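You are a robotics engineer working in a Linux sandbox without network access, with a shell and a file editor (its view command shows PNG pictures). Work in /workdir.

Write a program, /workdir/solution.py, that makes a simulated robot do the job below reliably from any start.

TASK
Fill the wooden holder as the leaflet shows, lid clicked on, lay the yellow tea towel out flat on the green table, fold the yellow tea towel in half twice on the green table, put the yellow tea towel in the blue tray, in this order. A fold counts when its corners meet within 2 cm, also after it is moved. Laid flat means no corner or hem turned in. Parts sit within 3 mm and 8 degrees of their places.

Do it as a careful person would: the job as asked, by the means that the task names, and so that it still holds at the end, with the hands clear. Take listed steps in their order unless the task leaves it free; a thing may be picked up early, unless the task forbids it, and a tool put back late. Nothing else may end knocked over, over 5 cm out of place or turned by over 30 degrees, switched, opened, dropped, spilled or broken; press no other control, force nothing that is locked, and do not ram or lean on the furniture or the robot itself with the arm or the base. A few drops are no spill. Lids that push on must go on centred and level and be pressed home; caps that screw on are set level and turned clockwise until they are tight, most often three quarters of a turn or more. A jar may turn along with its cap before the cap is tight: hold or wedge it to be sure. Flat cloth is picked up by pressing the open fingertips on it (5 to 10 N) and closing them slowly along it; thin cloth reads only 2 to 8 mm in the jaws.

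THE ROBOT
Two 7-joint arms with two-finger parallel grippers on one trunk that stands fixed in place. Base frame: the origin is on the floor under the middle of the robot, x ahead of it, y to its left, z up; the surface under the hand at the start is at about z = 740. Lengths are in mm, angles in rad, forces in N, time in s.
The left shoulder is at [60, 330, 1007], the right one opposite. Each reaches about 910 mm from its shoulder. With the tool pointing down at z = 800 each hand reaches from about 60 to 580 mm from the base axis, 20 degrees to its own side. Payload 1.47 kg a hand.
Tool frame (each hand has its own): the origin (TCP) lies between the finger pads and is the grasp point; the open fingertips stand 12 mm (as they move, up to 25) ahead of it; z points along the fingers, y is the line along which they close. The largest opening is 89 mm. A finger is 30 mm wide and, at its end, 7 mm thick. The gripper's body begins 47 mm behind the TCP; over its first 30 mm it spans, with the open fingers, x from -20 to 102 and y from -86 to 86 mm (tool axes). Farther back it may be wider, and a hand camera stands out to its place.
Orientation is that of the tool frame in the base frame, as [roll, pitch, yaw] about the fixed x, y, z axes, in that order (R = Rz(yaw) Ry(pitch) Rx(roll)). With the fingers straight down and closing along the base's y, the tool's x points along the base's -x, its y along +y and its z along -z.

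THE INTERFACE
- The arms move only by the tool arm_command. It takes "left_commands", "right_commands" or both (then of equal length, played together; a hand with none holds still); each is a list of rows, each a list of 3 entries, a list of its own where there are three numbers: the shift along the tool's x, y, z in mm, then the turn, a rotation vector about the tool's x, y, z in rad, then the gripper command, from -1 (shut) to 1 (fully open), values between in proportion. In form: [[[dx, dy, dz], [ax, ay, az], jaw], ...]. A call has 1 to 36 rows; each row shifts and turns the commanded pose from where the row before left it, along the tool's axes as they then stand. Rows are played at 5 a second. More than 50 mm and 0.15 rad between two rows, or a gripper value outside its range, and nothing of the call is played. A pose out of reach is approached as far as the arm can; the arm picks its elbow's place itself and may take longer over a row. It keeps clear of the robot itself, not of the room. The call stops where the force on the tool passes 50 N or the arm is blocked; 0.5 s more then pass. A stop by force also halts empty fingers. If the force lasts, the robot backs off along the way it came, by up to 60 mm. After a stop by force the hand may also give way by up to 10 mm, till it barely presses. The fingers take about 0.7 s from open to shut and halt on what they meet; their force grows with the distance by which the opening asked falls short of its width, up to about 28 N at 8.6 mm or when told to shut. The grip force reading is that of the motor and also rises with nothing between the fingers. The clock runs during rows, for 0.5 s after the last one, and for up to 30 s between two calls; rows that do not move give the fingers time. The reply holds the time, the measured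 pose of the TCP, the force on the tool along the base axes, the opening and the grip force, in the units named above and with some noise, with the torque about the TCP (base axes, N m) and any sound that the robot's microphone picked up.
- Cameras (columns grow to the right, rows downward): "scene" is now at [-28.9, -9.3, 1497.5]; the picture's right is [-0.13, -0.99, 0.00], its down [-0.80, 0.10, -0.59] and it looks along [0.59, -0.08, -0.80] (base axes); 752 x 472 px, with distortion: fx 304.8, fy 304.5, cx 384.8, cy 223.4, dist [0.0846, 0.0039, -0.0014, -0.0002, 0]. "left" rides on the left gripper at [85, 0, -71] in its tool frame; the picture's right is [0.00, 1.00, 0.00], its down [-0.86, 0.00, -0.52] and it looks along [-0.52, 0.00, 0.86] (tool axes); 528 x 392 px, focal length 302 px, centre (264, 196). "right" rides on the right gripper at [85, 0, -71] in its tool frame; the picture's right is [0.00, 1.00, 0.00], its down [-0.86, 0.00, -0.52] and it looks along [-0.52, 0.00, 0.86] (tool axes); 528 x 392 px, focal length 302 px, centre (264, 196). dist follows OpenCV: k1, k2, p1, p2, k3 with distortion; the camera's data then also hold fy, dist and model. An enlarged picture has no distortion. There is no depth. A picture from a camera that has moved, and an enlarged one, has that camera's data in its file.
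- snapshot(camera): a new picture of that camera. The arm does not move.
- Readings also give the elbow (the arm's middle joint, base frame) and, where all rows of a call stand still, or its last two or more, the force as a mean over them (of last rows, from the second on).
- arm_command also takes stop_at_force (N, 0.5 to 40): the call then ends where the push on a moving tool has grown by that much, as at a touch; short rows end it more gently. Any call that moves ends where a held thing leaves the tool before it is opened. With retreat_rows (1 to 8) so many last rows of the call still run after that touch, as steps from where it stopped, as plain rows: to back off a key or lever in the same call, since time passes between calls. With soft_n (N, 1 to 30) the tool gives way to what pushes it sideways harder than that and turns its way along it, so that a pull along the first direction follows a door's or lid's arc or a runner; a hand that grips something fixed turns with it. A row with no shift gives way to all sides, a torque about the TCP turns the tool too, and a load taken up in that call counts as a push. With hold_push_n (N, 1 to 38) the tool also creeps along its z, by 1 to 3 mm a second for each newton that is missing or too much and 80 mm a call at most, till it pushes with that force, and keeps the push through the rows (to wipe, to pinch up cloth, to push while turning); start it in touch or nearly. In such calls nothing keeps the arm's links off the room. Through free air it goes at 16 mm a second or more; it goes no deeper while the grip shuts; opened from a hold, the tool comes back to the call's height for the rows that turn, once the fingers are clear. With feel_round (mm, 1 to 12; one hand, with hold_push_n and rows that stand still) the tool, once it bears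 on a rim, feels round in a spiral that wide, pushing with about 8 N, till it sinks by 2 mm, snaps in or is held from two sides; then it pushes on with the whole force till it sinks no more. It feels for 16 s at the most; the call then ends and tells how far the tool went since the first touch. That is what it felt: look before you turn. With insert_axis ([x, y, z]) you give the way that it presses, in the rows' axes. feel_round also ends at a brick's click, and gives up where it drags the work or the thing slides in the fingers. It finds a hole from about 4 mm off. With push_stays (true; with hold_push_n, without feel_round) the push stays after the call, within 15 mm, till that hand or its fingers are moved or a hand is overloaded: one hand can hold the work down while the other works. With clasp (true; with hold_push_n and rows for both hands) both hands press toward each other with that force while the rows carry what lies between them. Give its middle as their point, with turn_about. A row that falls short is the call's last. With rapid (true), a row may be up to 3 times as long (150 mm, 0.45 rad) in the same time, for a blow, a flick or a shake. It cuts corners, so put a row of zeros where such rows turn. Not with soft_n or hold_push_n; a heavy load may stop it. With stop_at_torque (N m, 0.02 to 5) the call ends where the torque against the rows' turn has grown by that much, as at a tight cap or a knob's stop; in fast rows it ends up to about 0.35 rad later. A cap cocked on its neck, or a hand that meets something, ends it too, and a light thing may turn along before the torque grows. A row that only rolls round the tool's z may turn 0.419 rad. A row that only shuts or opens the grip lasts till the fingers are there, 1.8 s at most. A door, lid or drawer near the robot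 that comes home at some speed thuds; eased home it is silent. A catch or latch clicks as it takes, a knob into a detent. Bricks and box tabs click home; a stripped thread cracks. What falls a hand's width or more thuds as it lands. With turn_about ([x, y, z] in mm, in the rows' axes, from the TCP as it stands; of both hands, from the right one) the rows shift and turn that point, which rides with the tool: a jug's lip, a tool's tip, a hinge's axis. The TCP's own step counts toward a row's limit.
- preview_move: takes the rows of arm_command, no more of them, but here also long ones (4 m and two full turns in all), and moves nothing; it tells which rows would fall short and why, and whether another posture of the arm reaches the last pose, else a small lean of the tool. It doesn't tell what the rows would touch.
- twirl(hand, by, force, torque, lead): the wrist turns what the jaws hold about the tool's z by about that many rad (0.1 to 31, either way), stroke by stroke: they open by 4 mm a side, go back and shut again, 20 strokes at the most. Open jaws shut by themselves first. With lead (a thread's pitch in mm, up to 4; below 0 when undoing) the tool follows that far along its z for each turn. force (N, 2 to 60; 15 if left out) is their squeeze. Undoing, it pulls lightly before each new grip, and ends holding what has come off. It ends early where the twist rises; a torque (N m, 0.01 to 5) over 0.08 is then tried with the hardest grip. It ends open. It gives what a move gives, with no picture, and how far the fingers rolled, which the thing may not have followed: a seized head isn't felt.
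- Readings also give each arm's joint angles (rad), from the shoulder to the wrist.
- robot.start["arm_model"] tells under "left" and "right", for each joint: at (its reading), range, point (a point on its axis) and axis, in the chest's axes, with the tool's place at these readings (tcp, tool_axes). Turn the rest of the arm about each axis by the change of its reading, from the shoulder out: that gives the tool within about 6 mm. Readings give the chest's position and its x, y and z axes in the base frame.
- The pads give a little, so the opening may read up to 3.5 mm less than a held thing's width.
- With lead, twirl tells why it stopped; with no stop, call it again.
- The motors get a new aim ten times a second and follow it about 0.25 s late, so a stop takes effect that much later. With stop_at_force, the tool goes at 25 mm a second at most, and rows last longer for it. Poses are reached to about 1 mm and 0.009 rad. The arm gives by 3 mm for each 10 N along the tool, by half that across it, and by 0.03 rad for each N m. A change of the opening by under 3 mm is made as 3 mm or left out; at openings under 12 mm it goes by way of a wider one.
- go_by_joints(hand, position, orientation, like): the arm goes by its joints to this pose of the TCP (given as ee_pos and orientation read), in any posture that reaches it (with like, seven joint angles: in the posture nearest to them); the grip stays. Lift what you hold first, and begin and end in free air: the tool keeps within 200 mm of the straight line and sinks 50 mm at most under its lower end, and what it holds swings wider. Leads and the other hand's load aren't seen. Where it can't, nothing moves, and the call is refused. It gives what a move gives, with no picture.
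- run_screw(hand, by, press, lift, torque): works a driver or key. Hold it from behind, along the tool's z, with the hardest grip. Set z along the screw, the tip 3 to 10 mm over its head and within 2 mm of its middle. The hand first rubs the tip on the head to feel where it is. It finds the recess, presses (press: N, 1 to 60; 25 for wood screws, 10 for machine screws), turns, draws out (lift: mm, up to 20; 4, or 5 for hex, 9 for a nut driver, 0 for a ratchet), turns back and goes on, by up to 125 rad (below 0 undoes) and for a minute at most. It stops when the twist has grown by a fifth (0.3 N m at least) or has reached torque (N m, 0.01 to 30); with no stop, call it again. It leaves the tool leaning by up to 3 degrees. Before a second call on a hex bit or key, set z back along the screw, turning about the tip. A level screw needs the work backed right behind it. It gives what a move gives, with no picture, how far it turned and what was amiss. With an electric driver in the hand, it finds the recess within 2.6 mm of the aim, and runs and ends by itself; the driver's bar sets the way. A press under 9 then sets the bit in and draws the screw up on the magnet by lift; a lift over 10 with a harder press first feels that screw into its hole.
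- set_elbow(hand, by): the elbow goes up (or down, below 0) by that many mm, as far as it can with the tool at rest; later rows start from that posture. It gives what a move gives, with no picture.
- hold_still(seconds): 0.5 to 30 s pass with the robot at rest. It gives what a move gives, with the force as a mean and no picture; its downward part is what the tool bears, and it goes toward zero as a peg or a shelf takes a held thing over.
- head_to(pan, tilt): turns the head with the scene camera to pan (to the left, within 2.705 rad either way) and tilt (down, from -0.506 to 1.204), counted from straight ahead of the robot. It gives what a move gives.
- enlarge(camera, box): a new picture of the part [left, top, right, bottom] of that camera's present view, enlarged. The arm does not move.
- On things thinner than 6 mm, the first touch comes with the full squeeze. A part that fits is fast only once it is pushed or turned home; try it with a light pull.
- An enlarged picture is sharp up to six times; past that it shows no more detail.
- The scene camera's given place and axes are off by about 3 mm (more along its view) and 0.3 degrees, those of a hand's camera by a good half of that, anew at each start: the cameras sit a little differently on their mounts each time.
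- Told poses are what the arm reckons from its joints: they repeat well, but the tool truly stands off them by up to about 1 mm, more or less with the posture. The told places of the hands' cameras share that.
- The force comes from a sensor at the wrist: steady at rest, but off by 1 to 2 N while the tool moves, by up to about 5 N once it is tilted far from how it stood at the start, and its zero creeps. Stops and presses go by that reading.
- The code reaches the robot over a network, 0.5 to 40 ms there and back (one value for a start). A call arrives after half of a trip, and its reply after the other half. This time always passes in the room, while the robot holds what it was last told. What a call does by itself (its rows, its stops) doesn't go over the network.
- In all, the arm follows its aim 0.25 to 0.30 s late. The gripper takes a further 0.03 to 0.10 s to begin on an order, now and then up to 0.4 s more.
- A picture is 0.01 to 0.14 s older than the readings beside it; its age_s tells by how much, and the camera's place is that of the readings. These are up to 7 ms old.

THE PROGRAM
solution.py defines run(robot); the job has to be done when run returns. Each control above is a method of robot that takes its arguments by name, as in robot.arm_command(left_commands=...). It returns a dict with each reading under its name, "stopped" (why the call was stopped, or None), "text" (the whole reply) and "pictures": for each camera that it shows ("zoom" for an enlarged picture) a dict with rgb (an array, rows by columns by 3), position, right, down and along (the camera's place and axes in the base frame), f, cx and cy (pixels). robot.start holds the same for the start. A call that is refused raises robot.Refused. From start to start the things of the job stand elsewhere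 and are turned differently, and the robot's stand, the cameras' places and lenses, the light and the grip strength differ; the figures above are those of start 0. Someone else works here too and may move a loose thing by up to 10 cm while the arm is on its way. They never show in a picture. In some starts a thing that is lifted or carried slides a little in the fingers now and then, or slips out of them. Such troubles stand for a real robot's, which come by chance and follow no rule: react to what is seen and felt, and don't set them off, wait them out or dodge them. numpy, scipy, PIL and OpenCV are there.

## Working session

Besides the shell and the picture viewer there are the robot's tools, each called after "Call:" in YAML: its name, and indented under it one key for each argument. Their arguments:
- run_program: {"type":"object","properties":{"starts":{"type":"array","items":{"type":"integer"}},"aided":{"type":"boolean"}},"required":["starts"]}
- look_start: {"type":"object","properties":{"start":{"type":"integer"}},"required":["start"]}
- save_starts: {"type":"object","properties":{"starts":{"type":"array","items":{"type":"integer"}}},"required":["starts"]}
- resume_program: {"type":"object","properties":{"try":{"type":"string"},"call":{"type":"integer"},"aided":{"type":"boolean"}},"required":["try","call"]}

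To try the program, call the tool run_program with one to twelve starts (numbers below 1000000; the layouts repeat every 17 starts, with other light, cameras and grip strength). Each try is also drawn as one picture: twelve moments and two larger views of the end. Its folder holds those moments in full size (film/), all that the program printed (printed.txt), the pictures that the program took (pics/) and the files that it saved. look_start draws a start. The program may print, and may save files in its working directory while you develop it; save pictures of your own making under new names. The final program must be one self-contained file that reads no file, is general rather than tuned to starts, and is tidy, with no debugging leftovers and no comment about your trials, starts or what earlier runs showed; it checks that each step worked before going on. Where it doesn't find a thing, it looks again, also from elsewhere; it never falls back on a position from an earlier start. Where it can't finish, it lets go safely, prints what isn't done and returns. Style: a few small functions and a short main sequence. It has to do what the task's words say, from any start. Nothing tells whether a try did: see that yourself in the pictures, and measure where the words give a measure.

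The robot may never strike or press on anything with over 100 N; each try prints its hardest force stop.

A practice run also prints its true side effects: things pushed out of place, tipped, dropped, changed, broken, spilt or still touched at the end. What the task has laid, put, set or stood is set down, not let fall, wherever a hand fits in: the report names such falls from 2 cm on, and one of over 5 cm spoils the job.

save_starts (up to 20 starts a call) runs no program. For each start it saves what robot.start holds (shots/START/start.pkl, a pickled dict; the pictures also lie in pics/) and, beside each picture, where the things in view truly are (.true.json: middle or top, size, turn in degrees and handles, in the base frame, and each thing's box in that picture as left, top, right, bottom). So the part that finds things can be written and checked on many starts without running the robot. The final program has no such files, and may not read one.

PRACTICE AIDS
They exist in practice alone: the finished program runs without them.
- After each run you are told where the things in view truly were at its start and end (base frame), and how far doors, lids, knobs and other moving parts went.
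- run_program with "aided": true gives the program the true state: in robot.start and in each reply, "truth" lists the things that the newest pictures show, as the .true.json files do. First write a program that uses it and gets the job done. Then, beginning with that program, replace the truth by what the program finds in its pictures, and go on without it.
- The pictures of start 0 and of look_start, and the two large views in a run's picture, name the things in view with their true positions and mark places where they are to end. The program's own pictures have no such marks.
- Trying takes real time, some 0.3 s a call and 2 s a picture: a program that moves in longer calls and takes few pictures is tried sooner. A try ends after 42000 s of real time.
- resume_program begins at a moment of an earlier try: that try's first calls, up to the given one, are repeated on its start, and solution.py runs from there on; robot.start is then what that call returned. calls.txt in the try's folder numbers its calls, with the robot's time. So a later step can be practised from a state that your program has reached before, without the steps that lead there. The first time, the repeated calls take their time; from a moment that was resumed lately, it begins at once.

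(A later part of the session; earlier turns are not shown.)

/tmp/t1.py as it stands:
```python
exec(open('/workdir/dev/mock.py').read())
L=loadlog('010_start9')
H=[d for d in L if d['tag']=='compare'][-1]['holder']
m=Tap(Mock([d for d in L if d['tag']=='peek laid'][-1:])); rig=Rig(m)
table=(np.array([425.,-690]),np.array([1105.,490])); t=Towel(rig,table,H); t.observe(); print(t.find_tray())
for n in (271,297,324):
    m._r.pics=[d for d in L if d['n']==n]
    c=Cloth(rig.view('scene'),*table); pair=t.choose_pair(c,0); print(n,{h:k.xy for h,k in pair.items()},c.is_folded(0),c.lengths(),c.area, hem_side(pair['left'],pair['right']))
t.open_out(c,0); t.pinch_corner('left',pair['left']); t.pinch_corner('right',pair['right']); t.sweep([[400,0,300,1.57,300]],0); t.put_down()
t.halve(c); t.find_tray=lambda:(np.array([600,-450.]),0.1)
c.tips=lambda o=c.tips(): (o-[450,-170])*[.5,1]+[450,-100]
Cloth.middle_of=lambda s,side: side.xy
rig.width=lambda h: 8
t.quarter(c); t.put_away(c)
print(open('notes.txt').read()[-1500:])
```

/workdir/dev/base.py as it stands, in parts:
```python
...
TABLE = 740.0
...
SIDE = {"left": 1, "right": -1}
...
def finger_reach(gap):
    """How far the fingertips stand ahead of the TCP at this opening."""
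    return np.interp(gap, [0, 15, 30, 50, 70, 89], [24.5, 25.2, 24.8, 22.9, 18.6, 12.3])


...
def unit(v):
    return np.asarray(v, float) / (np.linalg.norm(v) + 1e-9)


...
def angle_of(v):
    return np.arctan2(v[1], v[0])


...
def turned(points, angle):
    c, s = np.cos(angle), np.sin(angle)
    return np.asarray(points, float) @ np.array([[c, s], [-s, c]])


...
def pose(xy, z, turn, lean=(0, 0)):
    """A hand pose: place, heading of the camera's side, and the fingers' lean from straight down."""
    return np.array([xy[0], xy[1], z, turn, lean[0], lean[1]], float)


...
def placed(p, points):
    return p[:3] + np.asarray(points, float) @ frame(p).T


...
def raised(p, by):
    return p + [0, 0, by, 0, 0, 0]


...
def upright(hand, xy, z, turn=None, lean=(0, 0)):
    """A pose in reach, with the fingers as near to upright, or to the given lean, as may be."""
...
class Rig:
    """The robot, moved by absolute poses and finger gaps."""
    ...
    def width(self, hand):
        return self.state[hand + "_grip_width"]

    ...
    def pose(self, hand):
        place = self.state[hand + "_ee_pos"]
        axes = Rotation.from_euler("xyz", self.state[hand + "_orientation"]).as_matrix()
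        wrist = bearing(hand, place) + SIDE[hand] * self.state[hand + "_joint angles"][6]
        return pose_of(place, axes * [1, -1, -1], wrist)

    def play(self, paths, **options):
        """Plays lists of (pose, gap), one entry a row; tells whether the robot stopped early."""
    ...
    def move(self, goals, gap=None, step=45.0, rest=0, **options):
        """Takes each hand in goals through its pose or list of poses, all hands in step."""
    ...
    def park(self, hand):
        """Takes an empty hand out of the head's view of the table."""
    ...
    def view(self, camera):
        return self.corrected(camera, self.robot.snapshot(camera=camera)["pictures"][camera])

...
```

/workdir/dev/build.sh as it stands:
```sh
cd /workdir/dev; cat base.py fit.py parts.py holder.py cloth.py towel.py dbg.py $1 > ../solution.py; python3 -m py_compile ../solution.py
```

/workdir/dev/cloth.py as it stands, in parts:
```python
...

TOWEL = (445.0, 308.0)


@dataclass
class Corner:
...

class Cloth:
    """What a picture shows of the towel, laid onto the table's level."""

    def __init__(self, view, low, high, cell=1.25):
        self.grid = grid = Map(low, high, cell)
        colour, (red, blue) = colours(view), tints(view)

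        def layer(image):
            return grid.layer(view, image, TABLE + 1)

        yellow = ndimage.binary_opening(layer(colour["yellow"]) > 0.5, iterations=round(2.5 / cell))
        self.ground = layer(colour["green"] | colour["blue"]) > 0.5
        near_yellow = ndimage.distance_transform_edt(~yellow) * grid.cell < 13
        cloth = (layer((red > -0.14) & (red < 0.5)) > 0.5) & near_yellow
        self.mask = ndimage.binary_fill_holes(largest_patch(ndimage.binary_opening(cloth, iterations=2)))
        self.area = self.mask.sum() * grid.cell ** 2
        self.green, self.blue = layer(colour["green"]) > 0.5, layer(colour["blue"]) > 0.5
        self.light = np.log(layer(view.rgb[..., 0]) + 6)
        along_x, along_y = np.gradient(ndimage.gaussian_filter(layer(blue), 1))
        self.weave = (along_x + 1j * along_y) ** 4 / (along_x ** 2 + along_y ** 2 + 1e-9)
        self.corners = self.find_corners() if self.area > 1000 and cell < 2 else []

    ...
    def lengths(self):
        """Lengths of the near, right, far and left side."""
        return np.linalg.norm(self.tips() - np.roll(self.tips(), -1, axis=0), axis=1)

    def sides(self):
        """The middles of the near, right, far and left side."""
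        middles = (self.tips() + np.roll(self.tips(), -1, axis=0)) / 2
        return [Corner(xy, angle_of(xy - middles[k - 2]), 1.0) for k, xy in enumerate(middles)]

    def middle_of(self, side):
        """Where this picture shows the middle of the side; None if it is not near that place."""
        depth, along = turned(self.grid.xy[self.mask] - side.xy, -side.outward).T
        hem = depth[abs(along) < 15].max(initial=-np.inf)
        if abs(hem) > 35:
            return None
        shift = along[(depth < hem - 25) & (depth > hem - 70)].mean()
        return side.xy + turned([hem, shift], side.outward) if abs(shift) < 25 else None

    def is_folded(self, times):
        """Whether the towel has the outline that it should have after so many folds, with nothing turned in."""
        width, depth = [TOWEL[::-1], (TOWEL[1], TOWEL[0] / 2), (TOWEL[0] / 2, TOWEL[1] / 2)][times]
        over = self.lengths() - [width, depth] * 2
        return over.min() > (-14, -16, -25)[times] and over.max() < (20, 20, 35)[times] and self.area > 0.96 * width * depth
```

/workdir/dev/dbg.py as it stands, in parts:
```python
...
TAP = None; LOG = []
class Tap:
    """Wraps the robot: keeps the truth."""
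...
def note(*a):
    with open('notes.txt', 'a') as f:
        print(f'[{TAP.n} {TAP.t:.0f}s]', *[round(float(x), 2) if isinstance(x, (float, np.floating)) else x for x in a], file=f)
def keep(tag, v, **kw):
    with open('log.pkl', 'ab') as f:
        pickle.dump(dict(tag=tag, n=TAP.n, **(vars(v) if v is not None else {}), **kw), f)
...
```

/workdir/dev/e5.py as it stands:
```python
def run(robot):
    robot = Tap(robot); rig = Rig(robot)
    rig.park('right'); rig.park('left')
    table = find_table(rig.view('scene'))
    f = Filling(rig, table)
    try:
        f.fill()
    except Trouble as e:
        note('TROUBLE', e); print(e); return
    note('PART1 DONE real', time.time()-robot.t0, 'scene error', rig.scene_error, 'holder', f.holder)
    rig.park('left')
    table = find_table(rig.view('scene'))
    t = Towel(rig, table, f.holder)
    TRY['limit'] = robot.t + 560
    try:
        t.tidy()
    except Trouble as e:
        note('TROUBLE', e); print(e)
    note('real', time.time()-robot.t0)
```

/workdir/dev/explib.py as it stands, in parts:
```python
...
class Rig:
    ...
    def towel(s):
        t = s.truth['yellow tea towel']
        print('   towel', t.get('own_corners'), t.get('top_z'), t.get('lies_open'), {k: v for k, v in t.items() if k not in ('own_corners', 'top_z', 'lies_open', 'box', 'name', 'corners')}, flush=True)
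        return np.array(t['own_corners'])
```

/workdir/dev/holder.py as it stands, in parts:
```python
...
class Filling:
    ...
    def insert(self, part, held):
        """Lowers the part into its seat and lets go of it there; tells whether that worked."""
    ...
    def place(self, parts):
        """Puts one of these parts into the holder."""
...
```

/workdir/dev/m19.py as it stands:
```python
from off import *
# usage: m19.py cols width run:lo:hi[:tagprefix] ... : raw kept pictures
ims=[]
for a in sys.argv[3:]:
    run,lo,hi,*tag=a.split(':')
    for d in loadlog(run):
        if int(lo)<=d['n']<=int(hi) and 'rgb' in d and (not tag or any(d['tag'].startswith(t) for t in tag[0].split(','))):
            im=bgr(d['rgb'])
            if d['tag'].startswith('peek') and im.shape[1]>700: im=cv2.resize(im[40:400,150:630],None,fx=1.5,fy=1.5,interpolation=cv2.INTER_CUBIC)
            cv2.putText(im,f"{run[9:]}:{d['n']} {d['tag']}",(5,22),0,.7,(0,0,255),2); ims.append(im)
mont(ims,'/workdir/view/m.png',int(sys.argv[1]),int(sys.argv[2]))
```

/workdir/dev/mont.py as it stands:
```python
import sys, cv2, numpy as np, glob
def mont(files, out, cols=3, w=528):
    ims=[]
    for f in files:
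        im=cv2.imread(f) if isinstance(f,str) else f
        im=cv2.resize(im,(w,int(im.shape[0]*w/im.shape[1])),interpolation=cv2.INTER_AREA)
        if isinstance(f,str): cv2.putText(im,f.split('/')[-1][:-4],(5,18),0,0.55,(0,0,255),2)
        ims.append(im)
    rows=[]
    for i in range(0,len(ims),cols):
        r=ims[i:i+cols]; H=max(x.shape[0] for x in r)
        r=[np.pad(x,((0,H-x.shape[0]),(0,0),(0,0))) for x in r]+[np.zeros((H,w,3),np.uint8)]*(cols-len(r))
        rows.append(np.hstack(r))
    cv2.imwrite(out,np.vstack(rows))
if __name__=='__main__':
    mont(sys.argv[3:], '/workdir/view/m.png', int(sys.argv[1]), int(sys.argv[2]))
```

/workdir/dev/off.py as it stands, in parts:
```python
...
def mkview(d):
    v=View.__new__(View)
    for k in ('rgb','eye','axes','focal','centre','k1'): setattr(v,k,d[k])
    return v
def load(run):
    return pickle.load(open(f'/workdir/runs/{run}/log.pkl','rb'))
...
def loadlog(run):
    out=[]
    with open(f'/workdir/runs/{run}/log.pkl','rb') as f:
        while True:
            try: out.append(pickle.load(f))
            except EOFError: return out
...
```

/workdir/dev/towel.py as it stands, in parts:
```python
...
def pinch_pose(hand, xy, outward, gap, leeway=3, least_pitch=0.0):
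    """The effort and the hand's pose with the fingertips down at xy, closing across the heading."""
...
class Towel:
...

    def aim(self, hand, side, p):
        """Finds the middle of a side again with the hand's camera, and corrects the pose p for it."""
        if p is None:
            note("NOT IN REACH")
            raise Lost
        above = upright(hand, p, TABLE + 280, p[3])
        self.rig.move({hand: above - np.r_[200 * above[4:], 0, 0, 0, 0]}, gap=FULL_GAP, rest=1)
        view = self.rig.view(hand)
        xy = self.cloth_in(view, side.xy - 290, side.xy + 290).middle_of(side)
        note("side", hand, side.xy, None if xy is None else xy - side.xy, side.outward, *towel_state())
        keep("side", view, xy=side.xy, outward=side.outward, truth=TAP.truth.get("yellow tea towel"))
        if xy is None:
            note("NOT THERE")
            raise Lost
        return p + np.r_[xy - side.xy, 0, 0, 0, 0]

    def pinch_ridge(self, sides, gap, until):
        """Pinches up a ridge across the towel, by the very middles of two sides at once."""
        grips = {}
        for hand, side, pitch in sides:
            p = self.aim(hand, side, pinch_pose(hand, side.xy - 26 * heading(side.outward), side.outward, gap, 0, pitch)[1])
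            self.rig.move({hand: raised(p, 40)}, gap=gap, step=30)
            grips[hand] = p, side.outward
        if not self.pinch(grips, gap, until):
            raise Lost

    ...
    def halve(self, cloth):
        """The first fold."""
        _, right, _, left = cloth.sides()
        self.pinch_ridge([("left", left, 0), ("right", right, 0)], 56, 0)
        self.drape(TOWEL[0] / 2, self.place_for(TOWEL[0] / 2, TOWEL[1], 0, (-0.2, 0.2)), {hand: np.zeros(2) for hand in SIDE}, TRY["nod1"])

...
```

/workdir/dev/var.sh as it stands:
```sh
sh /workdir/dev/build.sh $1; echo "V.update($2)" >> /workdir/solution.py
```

Call:
resume_program:
  try: "010_start9"
  call: 324
  aided: true

```text
start 9: the program ran to its end; ended at 478 s after 23 calls; force stops 0; side effects: ms towel is still touched; picture: runs/023_start9/film.png
truly, at the start (base frame, mm): wooden holder middle [761.0, 284.0, 769.0], turned -91.0 degrees; large pastry ring middle [627.0, 208.0, 748.0], turned -57.0 degrees; medium pastry ring middle [519.0, 405.0, 748.0], turned 91.0 degrees; small pastry ring middle [566.0, 86.0, 748.0], turned 103.0 degrees; tiny pastry ring middle [548.0, 252.0, 748.0], turned 161.0 degrees; round cake stamp middle [507.0, 479.0, 765.0], turned -123.0 degrees; square cake stamp middle [448.0, 356.0, 765.0], turned 57.0 degrees; triangular cake stamp middle [667.0, 336.0, 765.0], turned -136.0 degrees; oblong cake stamp middle [586.0, 393.0, 765.0], turned 99.0 degrees; dye pot middle [662.0, 474.0, 755.0], turned -25.0 degrees; dye pot lid middle [487.0, 265.0, 746.0], turned -109.0 degrees; yellow tea towel middle [717.0, -80.0, 760.0], its own corners [[635.0, -123.0, 741.0], [722.0, -200.0, 752.0], [864.0, -25.0, 741.0], [720.0, 72.0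, 741.0]], 28% lying open; green table top [765.0, -50.0, 740.0], turned -90.0 degrees; tray top [605.0, -466.0, 744.0], turned -91.0 degrees
truly, at the end (base frame, mm): wooden holder middle [760.0, 285.0, 769.0], turned -91.0 degrees; large pastry ring middle [761.0, 362.0, 766.0], turned -42.0 degrees; medium pastry ring middle [761.0, 363.0, 776.0], turned 84.0 degrees; small pastry ring middle [761.0, 362.0, 786.0], turned 131.0 degrees; tiny pastry ring middle [761.0, 363.0, 796.0], turned 172.0 degrees; round cake stamp middle [736.0, 303.0, 775.0], turned -142.0 degrees; square cake stamp middle [785.0, 302.0, 775.0], turned 89.0 degrees; triangular cake stamp middle [737.0, 251.0, 775.0], turned -91.0 degrees; oblong cake stamp middle [785.0, 250.0, 775.0], turned 90.0 degrees; dye pot middle [759.0, 198.0, 765.0], turned -35.0 degrees; dye pot lid middle [759.0, 198.0, 781.0], turned -103.0 degrees; yellow tea towel middle [687.0, -171.0, 896.0], its own corners [[685.0, -14.0, 789.0], [672.0, -317.0, 794.0], [686.0, -326.0, 791.0], [687.0, -13.0, 792.0]], 8% lying open; green table top [765.0, -50.0, 740.0], turned -90.0 degrees; tray top [605.0, -466.0, 744.0], turned -91.0 degrees; blue tray middle [605.0, -466.0, 752.0], turned -91.0 degrees; holder leaflet middle [979.0, 206.0, 873.0], turned -85.0 degrees
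```

```bash
cd /workdir; cut -c1-300 runs/02[23]_start9/notes.txt; python3 -c "
import json,glob
for t in json.load(open(sorted(glob.glob('/workdir/shots/*/pics/*scene.true.json'))[0])):
    if 'towel' in str(t): print(t)"
```

```text
[3 447s] VARIANT {'gap': 64, 'inset': 26, 'off': 1.5, 'force': 8, 'until': (48, 32, 16, 0), 'pitch': 0, 'comp': 1, 'pic': False}
[9 458s] touch F/T/w 6.4/-0.10/64.8 7.3/0.08/64.8 A/D [ 0. -0.] B/C [ 0. -0.] z [1. 7. 4. 1.] 752.0
[11 460s] to 48 F/T/w 8.2/-0.19/48.5 8.0/-0.00/47.4 A/D [ 9. -1.] B/C [ 9. -0.] z [1. 7. 5. 1.] 754.0
[13 462s] to 32 F/T/w 8.2/-0.25/32.6 8.1/0.03/32.6 A/D [14.  1.] B/C [16.  5.] z [1. 7. 4. 1.] 757.0
[15 464s] to 16 F/T/w 8.6/-0.16/15.9 7.4/-0.02/15.9 A/D [22.  9.] B/C [26. 13.] z [1. 7. 3. 1.] 756.0
[17 466s] to 0 F/T/w 7.5/-0.08/2.2 9.0/0.05/3.7 A/D [29. 20.] B/C [33. 21.] z [1. 7. 3. 1.] 759.0
[19 467s] lifted F/T/w 0.4/-0.03/2.2 -0.4/-0.06/3.7 A/D [29. 13.] B/C [33. 26.] z [1. 7. 3. 1.] 768.0
[21 471s] hanging F/T/w 0.1/0.03/2.2 -0.5/0.01/3.7 A/D [231. 213.] B/C [213. 214.] z [52. 54. 54. 22.] 1003.0
[21 471s] tips [np.float64(248.3302984708945), np.float64(246.80003107263622)] real 81.71
[3 447s] VARIANT {'gap': 78, 'inset': 26, 'off': 1.5, 'force': 8, 'until': (64, 48, 32, 16, 0), 'pitch': 0, 'comp': 1, 'pic': False}
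[9 458s] touch F/T/w 7.6/0.14/78.8 6.8/-0.00/78.4 A/D [ 0. -0.] B/C [ 4. -1.] z [1. 7. 4. 1.] 752.0
[11 460s] to 64 F/T/w 7.2/0.04/64.8 8.7/0.02/64.8 A/D [ 8. -1.] B/C [ 9. -1.] z [1. 7. 5. 1.] 754.0
[13 461s] to 48 F/T/w 7.7/0.11/48.5 8.3/0.05/48.8 A/D [16.  2.] B/C [16.  3.] z [1. 7. 2. 1.] 757.0
[15 463s] to 32 F/T/w 7.5/0.16/32.6 8.1/0.06/30.7 A/D [23. 11.] B/C [26. 12.] z [1. 7. 1. 1.] 763.0
[17 465s] to 16 F/T/w 8.4/0.09/14.1 8.0/0.03/15.9 A/D [33. 20.] B/C [34. 19.] z [1. 7. 1. 1.] 763.0
[19 472s] to 0 F/T/w 7.8/-0.04/3.3 7.9/0.03/6.7 A/D [33. 24.] B/C [36. 22.] z [1. 7. 1. 1.] 763.0
[21 473s] lifted F/T/w 0.6/-0.03/3.3 -0.1/-0.01/3.7 A/D [32. 27.] B/C [34. 25.] z [1. 7. 1. 1.] 769.0
[23 478s] hanging F/T/w 0.0/0.03/3.3 0.1/-0.01/3.7 A/D [226. 215.] B/C [208. 219.] z [49. 54. 51. 52.] 1002.0
[23 478s] tips [np.float64(247.86179022717033), np.float64(247.80008007253412)] real 114.9
```

```bash
cd /workdir; cat > dev/e12.py <<'EOF'
def corners(rig):
    v = rig.view('scene')
    return np.array(TAP.truth['yellow tea towel']['own_corners'])
def run(robot):
    robot = Tap(robot); rig = Rig(robot); rng = np.random.default_rng(V['seed'])
    rig.park('right'); rig.park('left'); S = 450 / 32
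    def tips(h): return placed(rig.pose(h), [0, 0, -finger_reach(0)])[:2]
    for n in range(V['count']):
        C = corners(rig)[:, :2]; gap = V['gaps'][n % len(V['gaps'])]; force = V['forces'][n // len(V['gaps']) % len(V['forces'])]
        along = unit(C[2] + C[3] - C[0] - C[1]); left = turned(along, np.pi / 2)
        k = 11 + (n * 3) % 7; off = rng.uniform(-V['spread'], V['spread'])
        near = {'left': C[0], 'right': C[1]}; L = {'left': np.linalg.norm(C[3] - C[0]), 'right': np.linalg.norm(C[2] - C[1])}
        spots = {h: (near[h] + (k * S + off) * along - SIDE[h] * V['inset'] * left, angle_of(SIDE[h] * left)) for h in SIDE}
        P = {h: pinch_pose(h, xy, out, gap, 0, V['pitch'])[1] for h, (xy, out) in spots.items()}
        if n == 0: rig.move({h: upright(h, P[h], TABLE + 120, P[h][3]) for h in SIDE}, gap=gap)
        rig.move({h: raised(P[h], 30) for h in SIDE}, gap=gap); rig.move({h: raised(P[h], 12) for h in SIDE}, rest=1)
        for h in SIDE: rig.move({h: raised(P[h], -8)}, step=5, stop_at_force=3)
        steps = np.linspace(gap, 0, V['rows'])
        rig.play({h: [(raised(rig.pose(h), finger_reach(g) - finger_reach(gap)), g) for g in [*steps, 0]] for h in SIDE}, hold_push_n=force)
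        w = [rig.width(h) for h in SIDE]
        rig.move({h: raised(rig.pose(h), 50) for h in SIDE}, step=10)
        D = corners(rig)[:, :2]; res = []
        for h, a, b in ('left', 0, 3), ('right', 1, 2):
            la, lb = (tips(h) - D[a]) @ along, (D[b] - tips(h)) @ along
            res.append(f"{h[0]} L{L[h]:.0f} w {w[a]:.1f}>{rig.width(h):.1f} took {k * S - la:.0f}/{450 - k * S - lb:.0f} asym {(k * S - la) - (450 - k * S - lb):.0f}")
        note(f'CYCLE g{gap} F{force} k{k} off{off:+.1f}', *res)
        push = np.r_[np.clip(880 - D[2:, 0].mean(), 0, 90) * along, -34, 0, 0, 0]
        rig.move({h: rig.pose(h) + push for h in SIDE}, step=20)
        rig.move({h: rig.pose(h) for h in SIDE}, gap=50, rest=1); rig.move({h: raised(rig.pose(h), 40) for h in SIDE})
        D = corners(rig)[:, :2]
        Q = {h: pinch_pose(h, D[a] + 60 * along - SIDE[h] * 45 * left, angle_of(SIDE[h] * left), 30, 0, 0)[1] for h, a in (('left', 0), ('right', 1))}
        rig.move({h: raised(Q[h], 45) for h in SIDE}, gap=30); rig.move({h: raised(Q[h], 12) for h in SIDE}, rest=1)
        for h in SIDE: rig.move({h: raised(Q[h], -8)}, step=5, stop_at_force=3)
        goal = {h: D[2:].mean(0) + SIDE[h] * 158 * left - 462 * along - D[a] for h, a in (('left', 0), ('right', 1))}
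        rig.play({h: [(rig.pose(h) + np.r_[s * goal[h], 0, 0, 0, 0], 30) for s in np.linspace(0, 1, 9)] for h in SIDE}, hold_push_n=5)
        rig.move({h: raised(rig.pose(h), 30) for h in SIDE})
        if n % 6 == 0: keep('reset', rig.view('scene'))
        if corners(rig)[:2, 0].min() < 425: break
    note('real', time.time()-robot.t0)
V = dict(gaps=(60, 68, 76, 86), forces=(8,), inset=26, pitch=0, rows=10, spread=4, seed=1, count=24)
EOF
sh dev/var.sh e12.py ""
```

```text
(no output)
```

Call:
resume_program:
  try: "010_start9"
  call: 324
  aided: true

```text
start 9: the program ran to its end; ended at 480 s after 23 calls; force stops 0; side effects: none; picture: runs/024_start9/film.png
truly, at the start (base frame, mm): wooden holder middle [761.0, 284.0, 769.0], turned -91.0 degrees; large pastry ring middle [627.0, 208.0, 748.0], turned -57.0 degrees; medium pastry ring middle [519.0, 405.0, 748.0], turned 91.0 degrees; small pastry ring middle [566.0, 86.0, 748.0], turned 103.0 degrees; tiny pastry ring middle [548.0, 252.0, 748.0], turned 161.0 degrees; round cake stamp middle [507.0, 479.0, 765.0], turned -123.0 degrees; square cake stamp middle [448.0, 356.0, 765.0], turned 57.0 degrees; triangular cake stamp middle [667.0, 336.0, 765.0], turned -136.0 degrees; oblong cake stamp middle [586.0, 393.0, 765.0], turned 99.0 degrees; dye pot middle [662.0, 474.0, 755.0], turned -25.0 degrees; dye pot lid middle [487.0, 265.0, 746.0], turned -109.0 degrees; yellow tea towel middle [717.0, -80.0, 760.0], its own corners [[635.0, -123.0, 741.0], [722.0, -200.0, 752.0], [864.0, -25.0, 741.0], [720.0, 72.0, 741.0]], 28% lying open; green table top [765.0, -50.0, 740.0], turned -90.0 degrees; tray top [605.0, -466.0, 744.0], turned -91.0 degrees
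truly, at the end (base frame, mm): wooden holder middle [760.0, 285.0, 769.0], turned -91.0 degrees; yellow tea towel middle [650.0, -186.0, 741.0], its own corners [[426.0, -25.0, 741.0], [423.0, -338.0, 747.0], [876.0, -343.0, 742.0], [878.0, -32.0, 741.0]], 99% lying open; green table top [765.0, -50.0, 740.0], turned -90.0 degrees; tray top [605.0, -466.0, 744.0], turned -91.0 degrees; blue tray middle [605.0, -466.0, 752.0], turned -91.0 degrees
```

```bash
cd /workdir; cut -c1-300 runs/024_start9/notes.txt | sed 's/^\[[^]]*\] //' | sort; cd dev; python3 m19.py 4 480 024_start9:0:9999
```

```text
CYCLE g60 F8 k11 off+0.1 l L442 w 7.0>2.2 took 41/17 asym 24 r L441 w 3.3>3.3 took 46/41 asym 5
real 114.11
```

```bash
cd /workdir; sh dev/var.sh e11.py "gap=36, off=5, pic=True, until=(24,12,0)"
```

```text
(no output)
```

Call:
resume_program:
  try: "010_start9"
  call: 324
  aided: true

```text
start 9: the program ran to its end; ended at 475 s after 39 calls; force stops 0; side effects: ms towel is still touched; picture: runs/025_start9/film.png
truly, at the start (base frame, mm): wooden holder middle [761.0, 284.0, 769.0], turned -91.0 degrees; large pastry ring middle [627.0, 208.0, 748.0], turned -57.0 degrees; medium pastry ring middle [519.0, 405.0, 748.0], turned 91.0 degrees; small pastry ring middle [566.0, 86.0, 748.0], turned 103.0 degrees; tiny pastry ring middle [548.0, 252.0, 748.0], turned 161.0 degrees; round cake stamp middle [507.0, 479.0, 765.0], turned -123.0 degrees; square cake stamp middle [448.0, 356.0, 765.0], turned 57.0 degrees; triangular cake stamp middle [667.0, 336.0, 765.0], turned -136.0 degrees; oblong cake stamp middle [586.0, 393.0, 765.0], turned 99.0 degrees; dye pot middle [662.0, 474.0, 755.0], turned -25.0 degrees; dye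 pot lid middle [487.0, 265.0, 746.0], turned -109.0 degrees; yellow tea towel middle [717.0, -80.0, 760.0], its own corners [[635.0, -123.0, 741.0], [722.0, -200.0, 752.0], [864.0, -25.0, 741.0], [720.0, 72.0, 741.0]], 28% lying open; green table top [765.0, -50.0, 740.0], turned -90.0 degrees; tray top [605.0, -466.0, 744.0], turned -91.0 degrees
truly, at the end (base frame, mm): wooden holder middle [760.0, 285.0, 769.0], turned -91.0 degrees; large pastry ring middle [761.0, 362.0, 766.0], turned -42.0 degrees; medium pastry ring middle [761.0, 363.0, 776.0], turned 84.0 degrees; small pastry ring middle [761.0, 362.0, 786.0], turned 131.0 degrees; tiny pastry ring middle [761.0, 363.0, 796.0], turned 172.0 degrees; round cake stamp middle [736.0, 303.0, 775.0], turned -142.0 degrees; square cake stamp middle [785.0, 302.0, 775.0], turned 89.0 degrees; triangular cake stamp middle [737.0, 251.0, 775.0], turned -91.0 degrees; oblong cake stamp middle [785.0, 250.0, 775.0], turned 90.0 degrees; dye pot middle [759.0, 198.0, 765.0], turned -35.0 degrees; dye pot lid middle [759.0, 198.0, 781.0], turned -103.0 degrees; yellow tea towel middle [690.0, -170.0, 882.0], its own corners [[693.0, -14.0, 774.0], [675.0, -322.0, 777.0], [689.0, -324.0, 774.0], [694.0, -12.0, 779.0]], 7% lying open; green table top [765.0, -50.0, 740.0], turned -90.0 degrees; tray top [605.0, -466.0, 744.0], turned -91.0 degrees; blue tray middle [605.0, -466.0, 752.0], turned -91.0 degrees; holder leaflet middle [979.0, 206.0, 873.0], turned -85.0 degrees
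```

```bash
cd /workdir; cut -c1-300 runs/025_start9/notes.txt; cd dev; python3 m19.py 4 400 025_start9:0:999
```

```text
[3 447s] VARIANT {'gap': 36, 'inset': 26, 'off': 5, 'force': 8, 'until': (24, 12, 0), 'pitch': 0, 'comp': 1, 'pic': True}
[13 458s] touch F/T/w 7.8/0.06/35.9 8.8/0.09/36.6 A/D [ 0. -0.] B/C [ 0. -0.] z [1. 7. 4. 1.] 752.0
[19 460s] to 24 F/T/w 7.6/0.06/24.4 8.0/-0.01/24.4 A/D [ 5. -0.] B/C [ 6. -1.] z [1. 7. 4. 1.] 754.0
[25 464s] to 12 F/T/w 8.4/0.01/11.8 8.0/0.01/11.8 A/D [16.  5.] B/C [13. -0.] z [1. 7. 5. 1.] 758.0
[31 470s] to 0 F/T/w 6.7/-0.04/3.0 8.0/0.01/3.3 A/D [19.  5.] B/C [19.  5.] z [1. 7. 1. 1.] 762.0
[37 471s] lifted F/T/w 0.2/-0.03/3.0 -0.4/-0.04/3.0 A/D [19.  8.] B/C [19.  6.] z [1. 7. 2. 1.] 767.0
[39 476s] hanging F/T/w 0.0/-0.00/3.0 0.0/0.02/3.0 A/D [233. 208.] B/C [211. 215.] z [34. 37. 34. 39.] 1002.0
[39 476s] tips [np.float64(249.82036796505076), np.float64(247.60030828186962)] real 115.29
```

View /workdir/view/m.png

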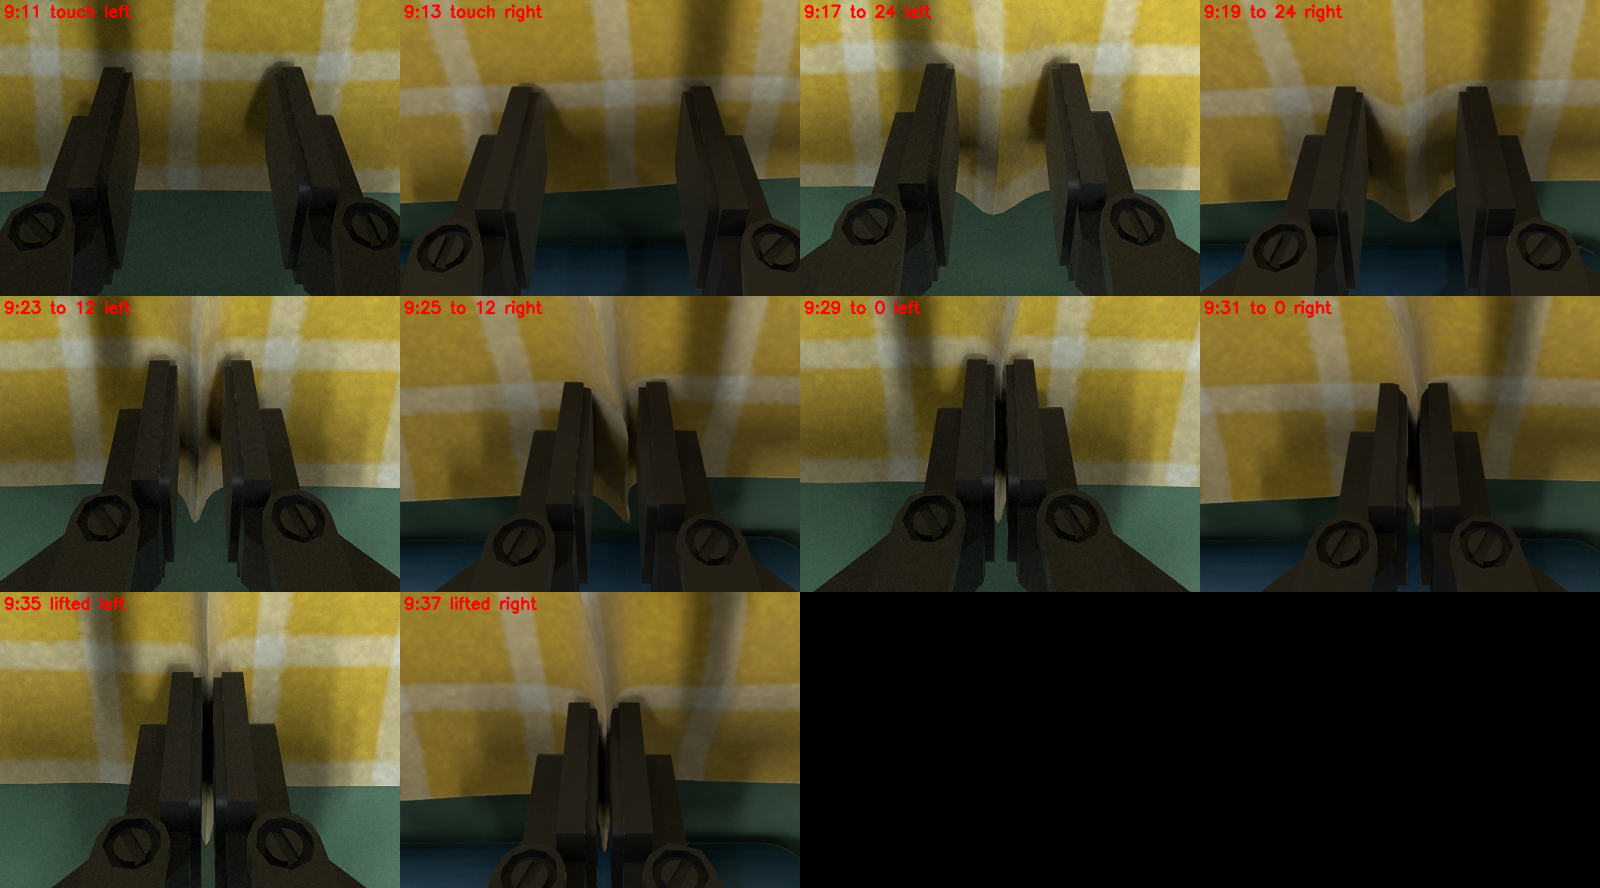

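```bash
cd /workdir; python3 - <<'EOF'
s=open('dev/cloth.py').read()
i=s.index("    def middle_of"); j=s.index("    def is_folded")
s=s[:i]+'''    def middle_of(self, side, length):
        """Where this picture shows the middle of the side; None if it is not near that place.

        What the side lacks of the length is taken as slack in its far half, where it was let go.
        """
        depth, along = turned(self.grid.xy[self.mask] - side.xy, -side.outward).T
        hem = depth[abs(along) < 15].max(initial=-np.inf)
        if abs(hem) > 35:
            return None
        band = along[(depth < hem - 25) & (depth > hem - 70)]
        slack = np.clip(length - len(band) * self.grid.cell ** 2 / 45, 0, 20)
        note("   band", len(band) * self.grid.cell ** 2 / 45, band.mean())
        shift = band.mean() - slack / 2 * np.sin(side.outward)
        return side.xy + turned([hem, shift], side.outward) if abs(shift) < 25 else None

'''+s[j:]
open('dev/cloth.py','w').write(s)
s=open('dev/towel.py').read()
s=s.replace("def aim(self, hand, side, p):","def aim(self, hand, side, p, length=0):").replace(".middle_of(side)",".middle_of(side, length)")
s=s.replace("def pinch_ridge(self, sides, gap, until):","def pinch_ridge(self, sides, gap, until, length=0):").replace("side.outward, gap, 0, pitch)[1])","side.outward, gap, 0, pitch)[1], length)")
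s=s.replace('("right", right, 0)], 56, 0)','("right", right, 0)], 36, 0, 452)')
open('dev/towel.py','w').write(s)
EOF
cat > /tmp/a.py <<'EOF'
import sys; sys.path.insert(0,'/workdir/dev')
from off import *
for run in ('020_start9','016_start9'):
  for d in loadlog(run)[:3]:
    if d['tag']=='side':
        v=mkview(d); c=Cloth(v,np.maximum(d['xy']-290,[421,-1e9]),d['xy']+290)
        xy=c.middle_of(Corner(d['xy'],d['outward'],1),452); T=np.array(d['truth']['own_corners'])[:,:2]
        a,b=(0,3) if d['outward']>0 else (1,2)
        print(run,xy,(xy-T[a])@unit(T[b]-T[a]),np.linalg.norm(T[b]-T[a]))
EOF
python3 /tmp/a.py
```

```text
   band 443.09 0.17
020_start9 [681.34 -14.97] 222.34299000969565 442.05542638904456
   band 447.47 -5.22
020_start9 [ 684.56 -328.68] 220.5697303694789 441.0011337853906
   band 428.26 -6.52
016_start9 [693.57 -14.56] 234.5607449296461 442.05542638904456
   band 450.59 -2.47
016_start9 [ 685.79 -329.89] 225.11595471821812 452.05420029018643
```

```bash
cd /workdir; python3 - <<'EOF'
s=open('dev/cloth.py').read()
s=s.replace('''        along_x, along_y = np.gradient(ndimage.gaussian_filter(layer(blue), 1))
''','''        self.pale = layer(blue)
        along_x, along_y = np.gradient(ndimage.gaussian_filter(self.pale, 1))
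''')
i=s.index("    def middle_of"); j=s.index("    def is_folded")
s=s[:i]+'''    def middle_of(self, side):
        """Where this picture shows the middle of the side; None if it is not near that place."""
        depth, along = turned(self.grid.xy[self.mask] - side.xy, -side.outward).T
        hem = depth[abs(along) < 15].max(initial=-np.inf)
        if abs(hem) > 35:
            return None
        band = (depth < hem - 20) & (depth > hem - 70)
        shift = along[band].mean()
        if np.ptp(along[band]) > TOWEL[0] - 30:
            shift = halfway_by_stripes(along[band], self.pale[self.mask][band])
        return side.xy + turned([hem, shift], side.outward) if abs(shift) < 25 else None

'''+s[j:]
s=s.replace('''class Cloth:''','''def halfway_by_stripes(along, pale):
    """The middle of a band cut along the towel's length, whatever slack it has: a stripe of the check borders on it.

    The stripes lie to one side of the check's lines, so one of the two hems begins with a stripe.
    """
    def stripe_from(place):
        weight = np.exp(-((along - place) / 40) ** 2)
        waves = weight * (pale - np.average(pale, weights=weight)) * np.exp(2j * np.pi * (along - place) / CHECK)
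        return np.angle(waves.sum()) / (2 * np.pi) * CHECK

    middle, half = along.mean(), np.sqrt(3) * along.std()
    lopsided = stripe_from(middle - half + CHECK) + stripe_from(middle + half - CHECK)
    note("   stripes", 2 * half, middle, stripe_from(middle), lopsided)
    return middle + stripe_from(middle) - np.sign(lopsided) * STRIPE / 2


class Cloth:''')
s=s.replace("TOWEL = (445.0, 308.0)\n","TOWEL = (445.0, 308.0)\nCHECK, STRIPE = 37.6, 8.0  # the pattern's pitch and the width of its pale stripes\n")
open('dev/cloth.py','w').write(s)
s=open('dev/towel.py').read()
s=s.replace("def aim(self, hand, side, p, length=0):","def aim(self, hand, side, p):").replace(".middle_of(side, length)",".middle_of(side)")
s=s.replace("def pinch_ridge(self, sides, gap, until, length=0):","def pinch_ridge(self, sides, gap, until):").replace("side.outward, gap, 0, pitch)[1], length)","side.outward, gap, 0, pitch)[1])")
s=s.replace('36, 0, 452)','36, 0)')
open('dev/towel.py','w').write(s)
EOF
cat > /tmp/a.py <<'EOF'
import sys; sys.path.insert(0,'/workdir/dev')
from off import *
for run in ('020_start9','016_start9'):
  for d in loadlog(run)[:3]:
    if d['tag']=='side':
        v=mkview(d); c=Cloth(v,np.maximum(d['xy']-290,[421,-1e9]),d['xy']+290)
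        xy=c.middle_of(Corner(d['xy'],d['outward'],1)); T=np.array(d['truth']['own_corners'])[:,:2]
        a,b=(0,3) if d['outward']>0 else (1,2)
        print(run,xy,(xy-T[a])@unit(T[b]-T[a]),np.linalg.norm(T[b]-T[a]))
for run in sorted(os.listdir('/workdir/runs')):
  if run[:3] in ('009','010'):
   for d in loadlog(run):
    if d['tag']=='observe' and d['truth']['lies_open']>0.93:
        c=Cloth(mkview(d),d['low'],d['high']); print(run,d['n'],c.lengths())
        for k in (1,3): c.middle_of(c.sides()[k])
EOF
python3 /tmp/a.py
```

```text
   stripes 443.46 0.02 -10.31 19.76
020_start9 [691.34 -14.64] 232.3390006249326 442.05542638904456
   stripes 447.44 -5.18 10.23 11.55
020_start9 [ 688.56 -328.55] 224.5688312412092 441.0011337853906
   stripes 429.68 -6.25 -3.82 32.73
016_start9 [691.12 -14.64] 232.1168993694564 442.05542638904456
   stripes 450.12 -1.84 6.25 8.33
016_start9 [ 687.97 -329.82] 227.29718317547147 452.05420029018643
009_start11 392 [312.59 439.5  284.9  448.65]
   stripes 449.2 -9.85 5.14 7.2
   stripes 453.55 2.08 -6.16 -13.31
009_start11 410 [301.11 446.29 295.63 439.5 ]
   stripes 446.53 -1.41 2.89 7.41
   stripes 444.26 0.77 -1.24 -9.49
010_start13 312 [314.18 451.66 279.57 441.36]
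   stripes 451.39 -1.81 7.1 11.14
   stripes 439.49 3.82 -14.3 -0.73
010_start6 349 [304.89 439.99 303.98 446.13]
   stripes 449.98 0.87 -0.43 -2.2
   stripes 447.86 1.68 0.18 -1.4
010_start9 324 [313.84 444.53 307.9  442.27]
   stripes 446.83 -3.63 8.38 10.12
   stripes 446.21 2.74 -9.4 19.16
```

```bash
cd /workdir; cat > /tmp/a.py <<'EOF'
import sys; sys.path.insert(0,'/workdir/dev')
from off import *
from scipy.signal import find_peaks
def prof(c,side):
    depth, along = turned(c.grid.xy[c.mask] - side.xy, -side.outward).T
    hem = depth[abs(along) < 15].max(); band = (depth < hem - 20) & (depth > hem - 70)
    a=along[band]*-np.sign(np.sin(side.outward)); p=c.pale[c.mask][band]; lo=a.mean()-np.sqrt(3)*a.std()
    k=np.round(a-lo).astype(int)+10; y=ndimage.gaussian_filter1d(np.bincount(k,p),1.5)/(1e-6+ndimage.gaussian_filter1d(np.bincount(k)*1.,1.5))
    print('  len',round(2*np.sqrt(3)*a.std()),find_peaks(y,prominence=0.25*np.ptp(y[30:-30]),distance=20)[0]-10, 'ends',y[12:17].mean().round(2),y[int(2*np.sqrt(3)*a.std())+4:][:5].mean().round(2),'range',y[30:-30].min().round(2),y[30:-30].max().round(2))
for run in ('020_start9','016_start9'):
  for d in loadlog(run)[:3]:
    if d['tag']=='side':
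        v=mkview(d); c=Cloth(v,np.maximum(d['xy']-290,[421,-1e9]),d['xy']+290); prof(c,Corner(d['xy'],d['outward'],1))
for run in sorted(os.listdir('/workdir/runs')):
  if run[:3] in ('009','010'):
   for d in loadlog(run):
    if d['tag']=='observe' and d['truth']['lies_open']>0.93:
        c=Cloth(mkview(d),d['low'],d['high']); print(run,d['n'],c.lengths())
        for k in (1,3): prof(c,c.sides()[k])
EOF
python3 /tmp/a.py
```

```text
  len 443 [ 35  75 114 154 193 233 272 311 350 386 427] ends -0.8 -0.51 range -0.93 -0.27
  len 447 [ 36  76 115 155 195 235 274 313 352 390 421] ends -0.75 -0.67 range -0.91 -0.25
  len 430 [ 21  61 101 140 180 219 258 297 336 372 412] ends -0.78 -0.51 range -0.93 -0.27
  len 450 [ 34  74 113 153 192 232 271 309 348 387 424] ends -0.73 -0.72 range -0.92 -0.25
009_start11 392 [312.59 439.5  284.9  448.65]
  len 449 [ 31  71 110 150 191 231 269 309 350 387 423] ends -0.61 -0.54 range -0.77 -0.23
  len 454 [ 34  75 114 153 194 233 273 313 354 392 436] ends -0.7 -0.45 range -0.8 -0.24
009_start11 410 [301.11 446.29 295.63 439.5 ]
  len 447 [ 32  72 109 147 189 227 265 304 345 383 420] ends -0.59 -0.59 range -0.79 -0.23
  len 444 [ 35  68 107 144 184 223 263 302 342 381 422] ends -0.75 -0.47 range -0.84 -0.23
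010_start13 312 [314.18 451.66 279.57 441.36]
  len 451 [ 35  74 114 154 194 233 273 312 351 391 426] ends -0.77 -0.56 range -0.85 -0.23
  len 439 [ 35  75 115 155 195 235 275 316 359 408] ends -0.79 -0.53 range -0.86 -0.26
010_start6 349 [304.89 439.99 303.98 446.13]
  len 450 [ 26  67 106 146 185 224 264 303 343 383 420] ends -0.76 -0.54 range -0.86 -0.24
  len 448 [ 27  67 106 145 185 224 264 302 341 379 423] ends -0.75 -0.78 range -0.84 -0.25
010_start9 324 [313.84 444.53 307.9  442.27]
  len 447 [ 33  73 113 152 192 232 273 311 351 392 419] ends -0.61 -0.56 range -0.79 -0.2
  len 446 [ 36  75 114 154 194 233 273 313 351 388 432] ends -0.74 -0.46 range -0.83 -0.21
```

```bash
cd /workdir; python3 - <<'EOF'
s=open('dev/cloth.py').read()
s=s.replace('''        self.pale = layer(blue)
        along_x, along_y = np.gradient(ndimage.gaussian_filter(self.pale, 1))
''','''        along_x, along_y = np.gradient(ndimage.gaussian_filter(layer(blue), 1))
''')
i=s.index("def halfway_by_stripes"); j=s.index("class Cloth:")
s=s[:i]+s[j:]
s=s.replace("CHECK, STRIPE = 37.6, 8.0  # the pattern's pitch and the width of its pale stripes\n","")
i=s.index("    def middle_of"); j=s.index("    def is_folded")
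s=s[:i]+'''    def middle_of(self, side):
        """Where this picture shows the middle of the side; None if it is not near that place."""
        depth, along = turned(self.grid.xy[self.mask] - side.xy, -side.outward).T
        hem = depth[abs(along) < 15].max(initial=-np.inf)
        if abs(hem) > 35:
            return None
        band = along[(depth < hem - 20) & (depth > hem - 70)]
        shift, length = band.mean(), np.sqrt(12) * band.std()
        note("   band", length, shift)
        if length > TOWEL[0] - 30:  # a long side's slack is in its far half, where it was let go
            shift -= np.sin(side.outward) * (458 - length) / 2
        return side.xy + turned([hem, shift], side.outward) if abs(shift) < 25 else None

'''+s[j:]
open('dev/cloth.py','w').write(s)
EOF
sed -i "s/TRY\['limit'\] = robot.t + 560/TRY['limit'] = robot.t + 640/" dev/e5.py; sh dev/build.sh e5.py; python3 /tmp/t1.py 2>&1 | tail -3
```

```text
[100 0s]   in the tray
[101 0s]    release at [array([ 603.49, -484.83,   20.  ])]
```

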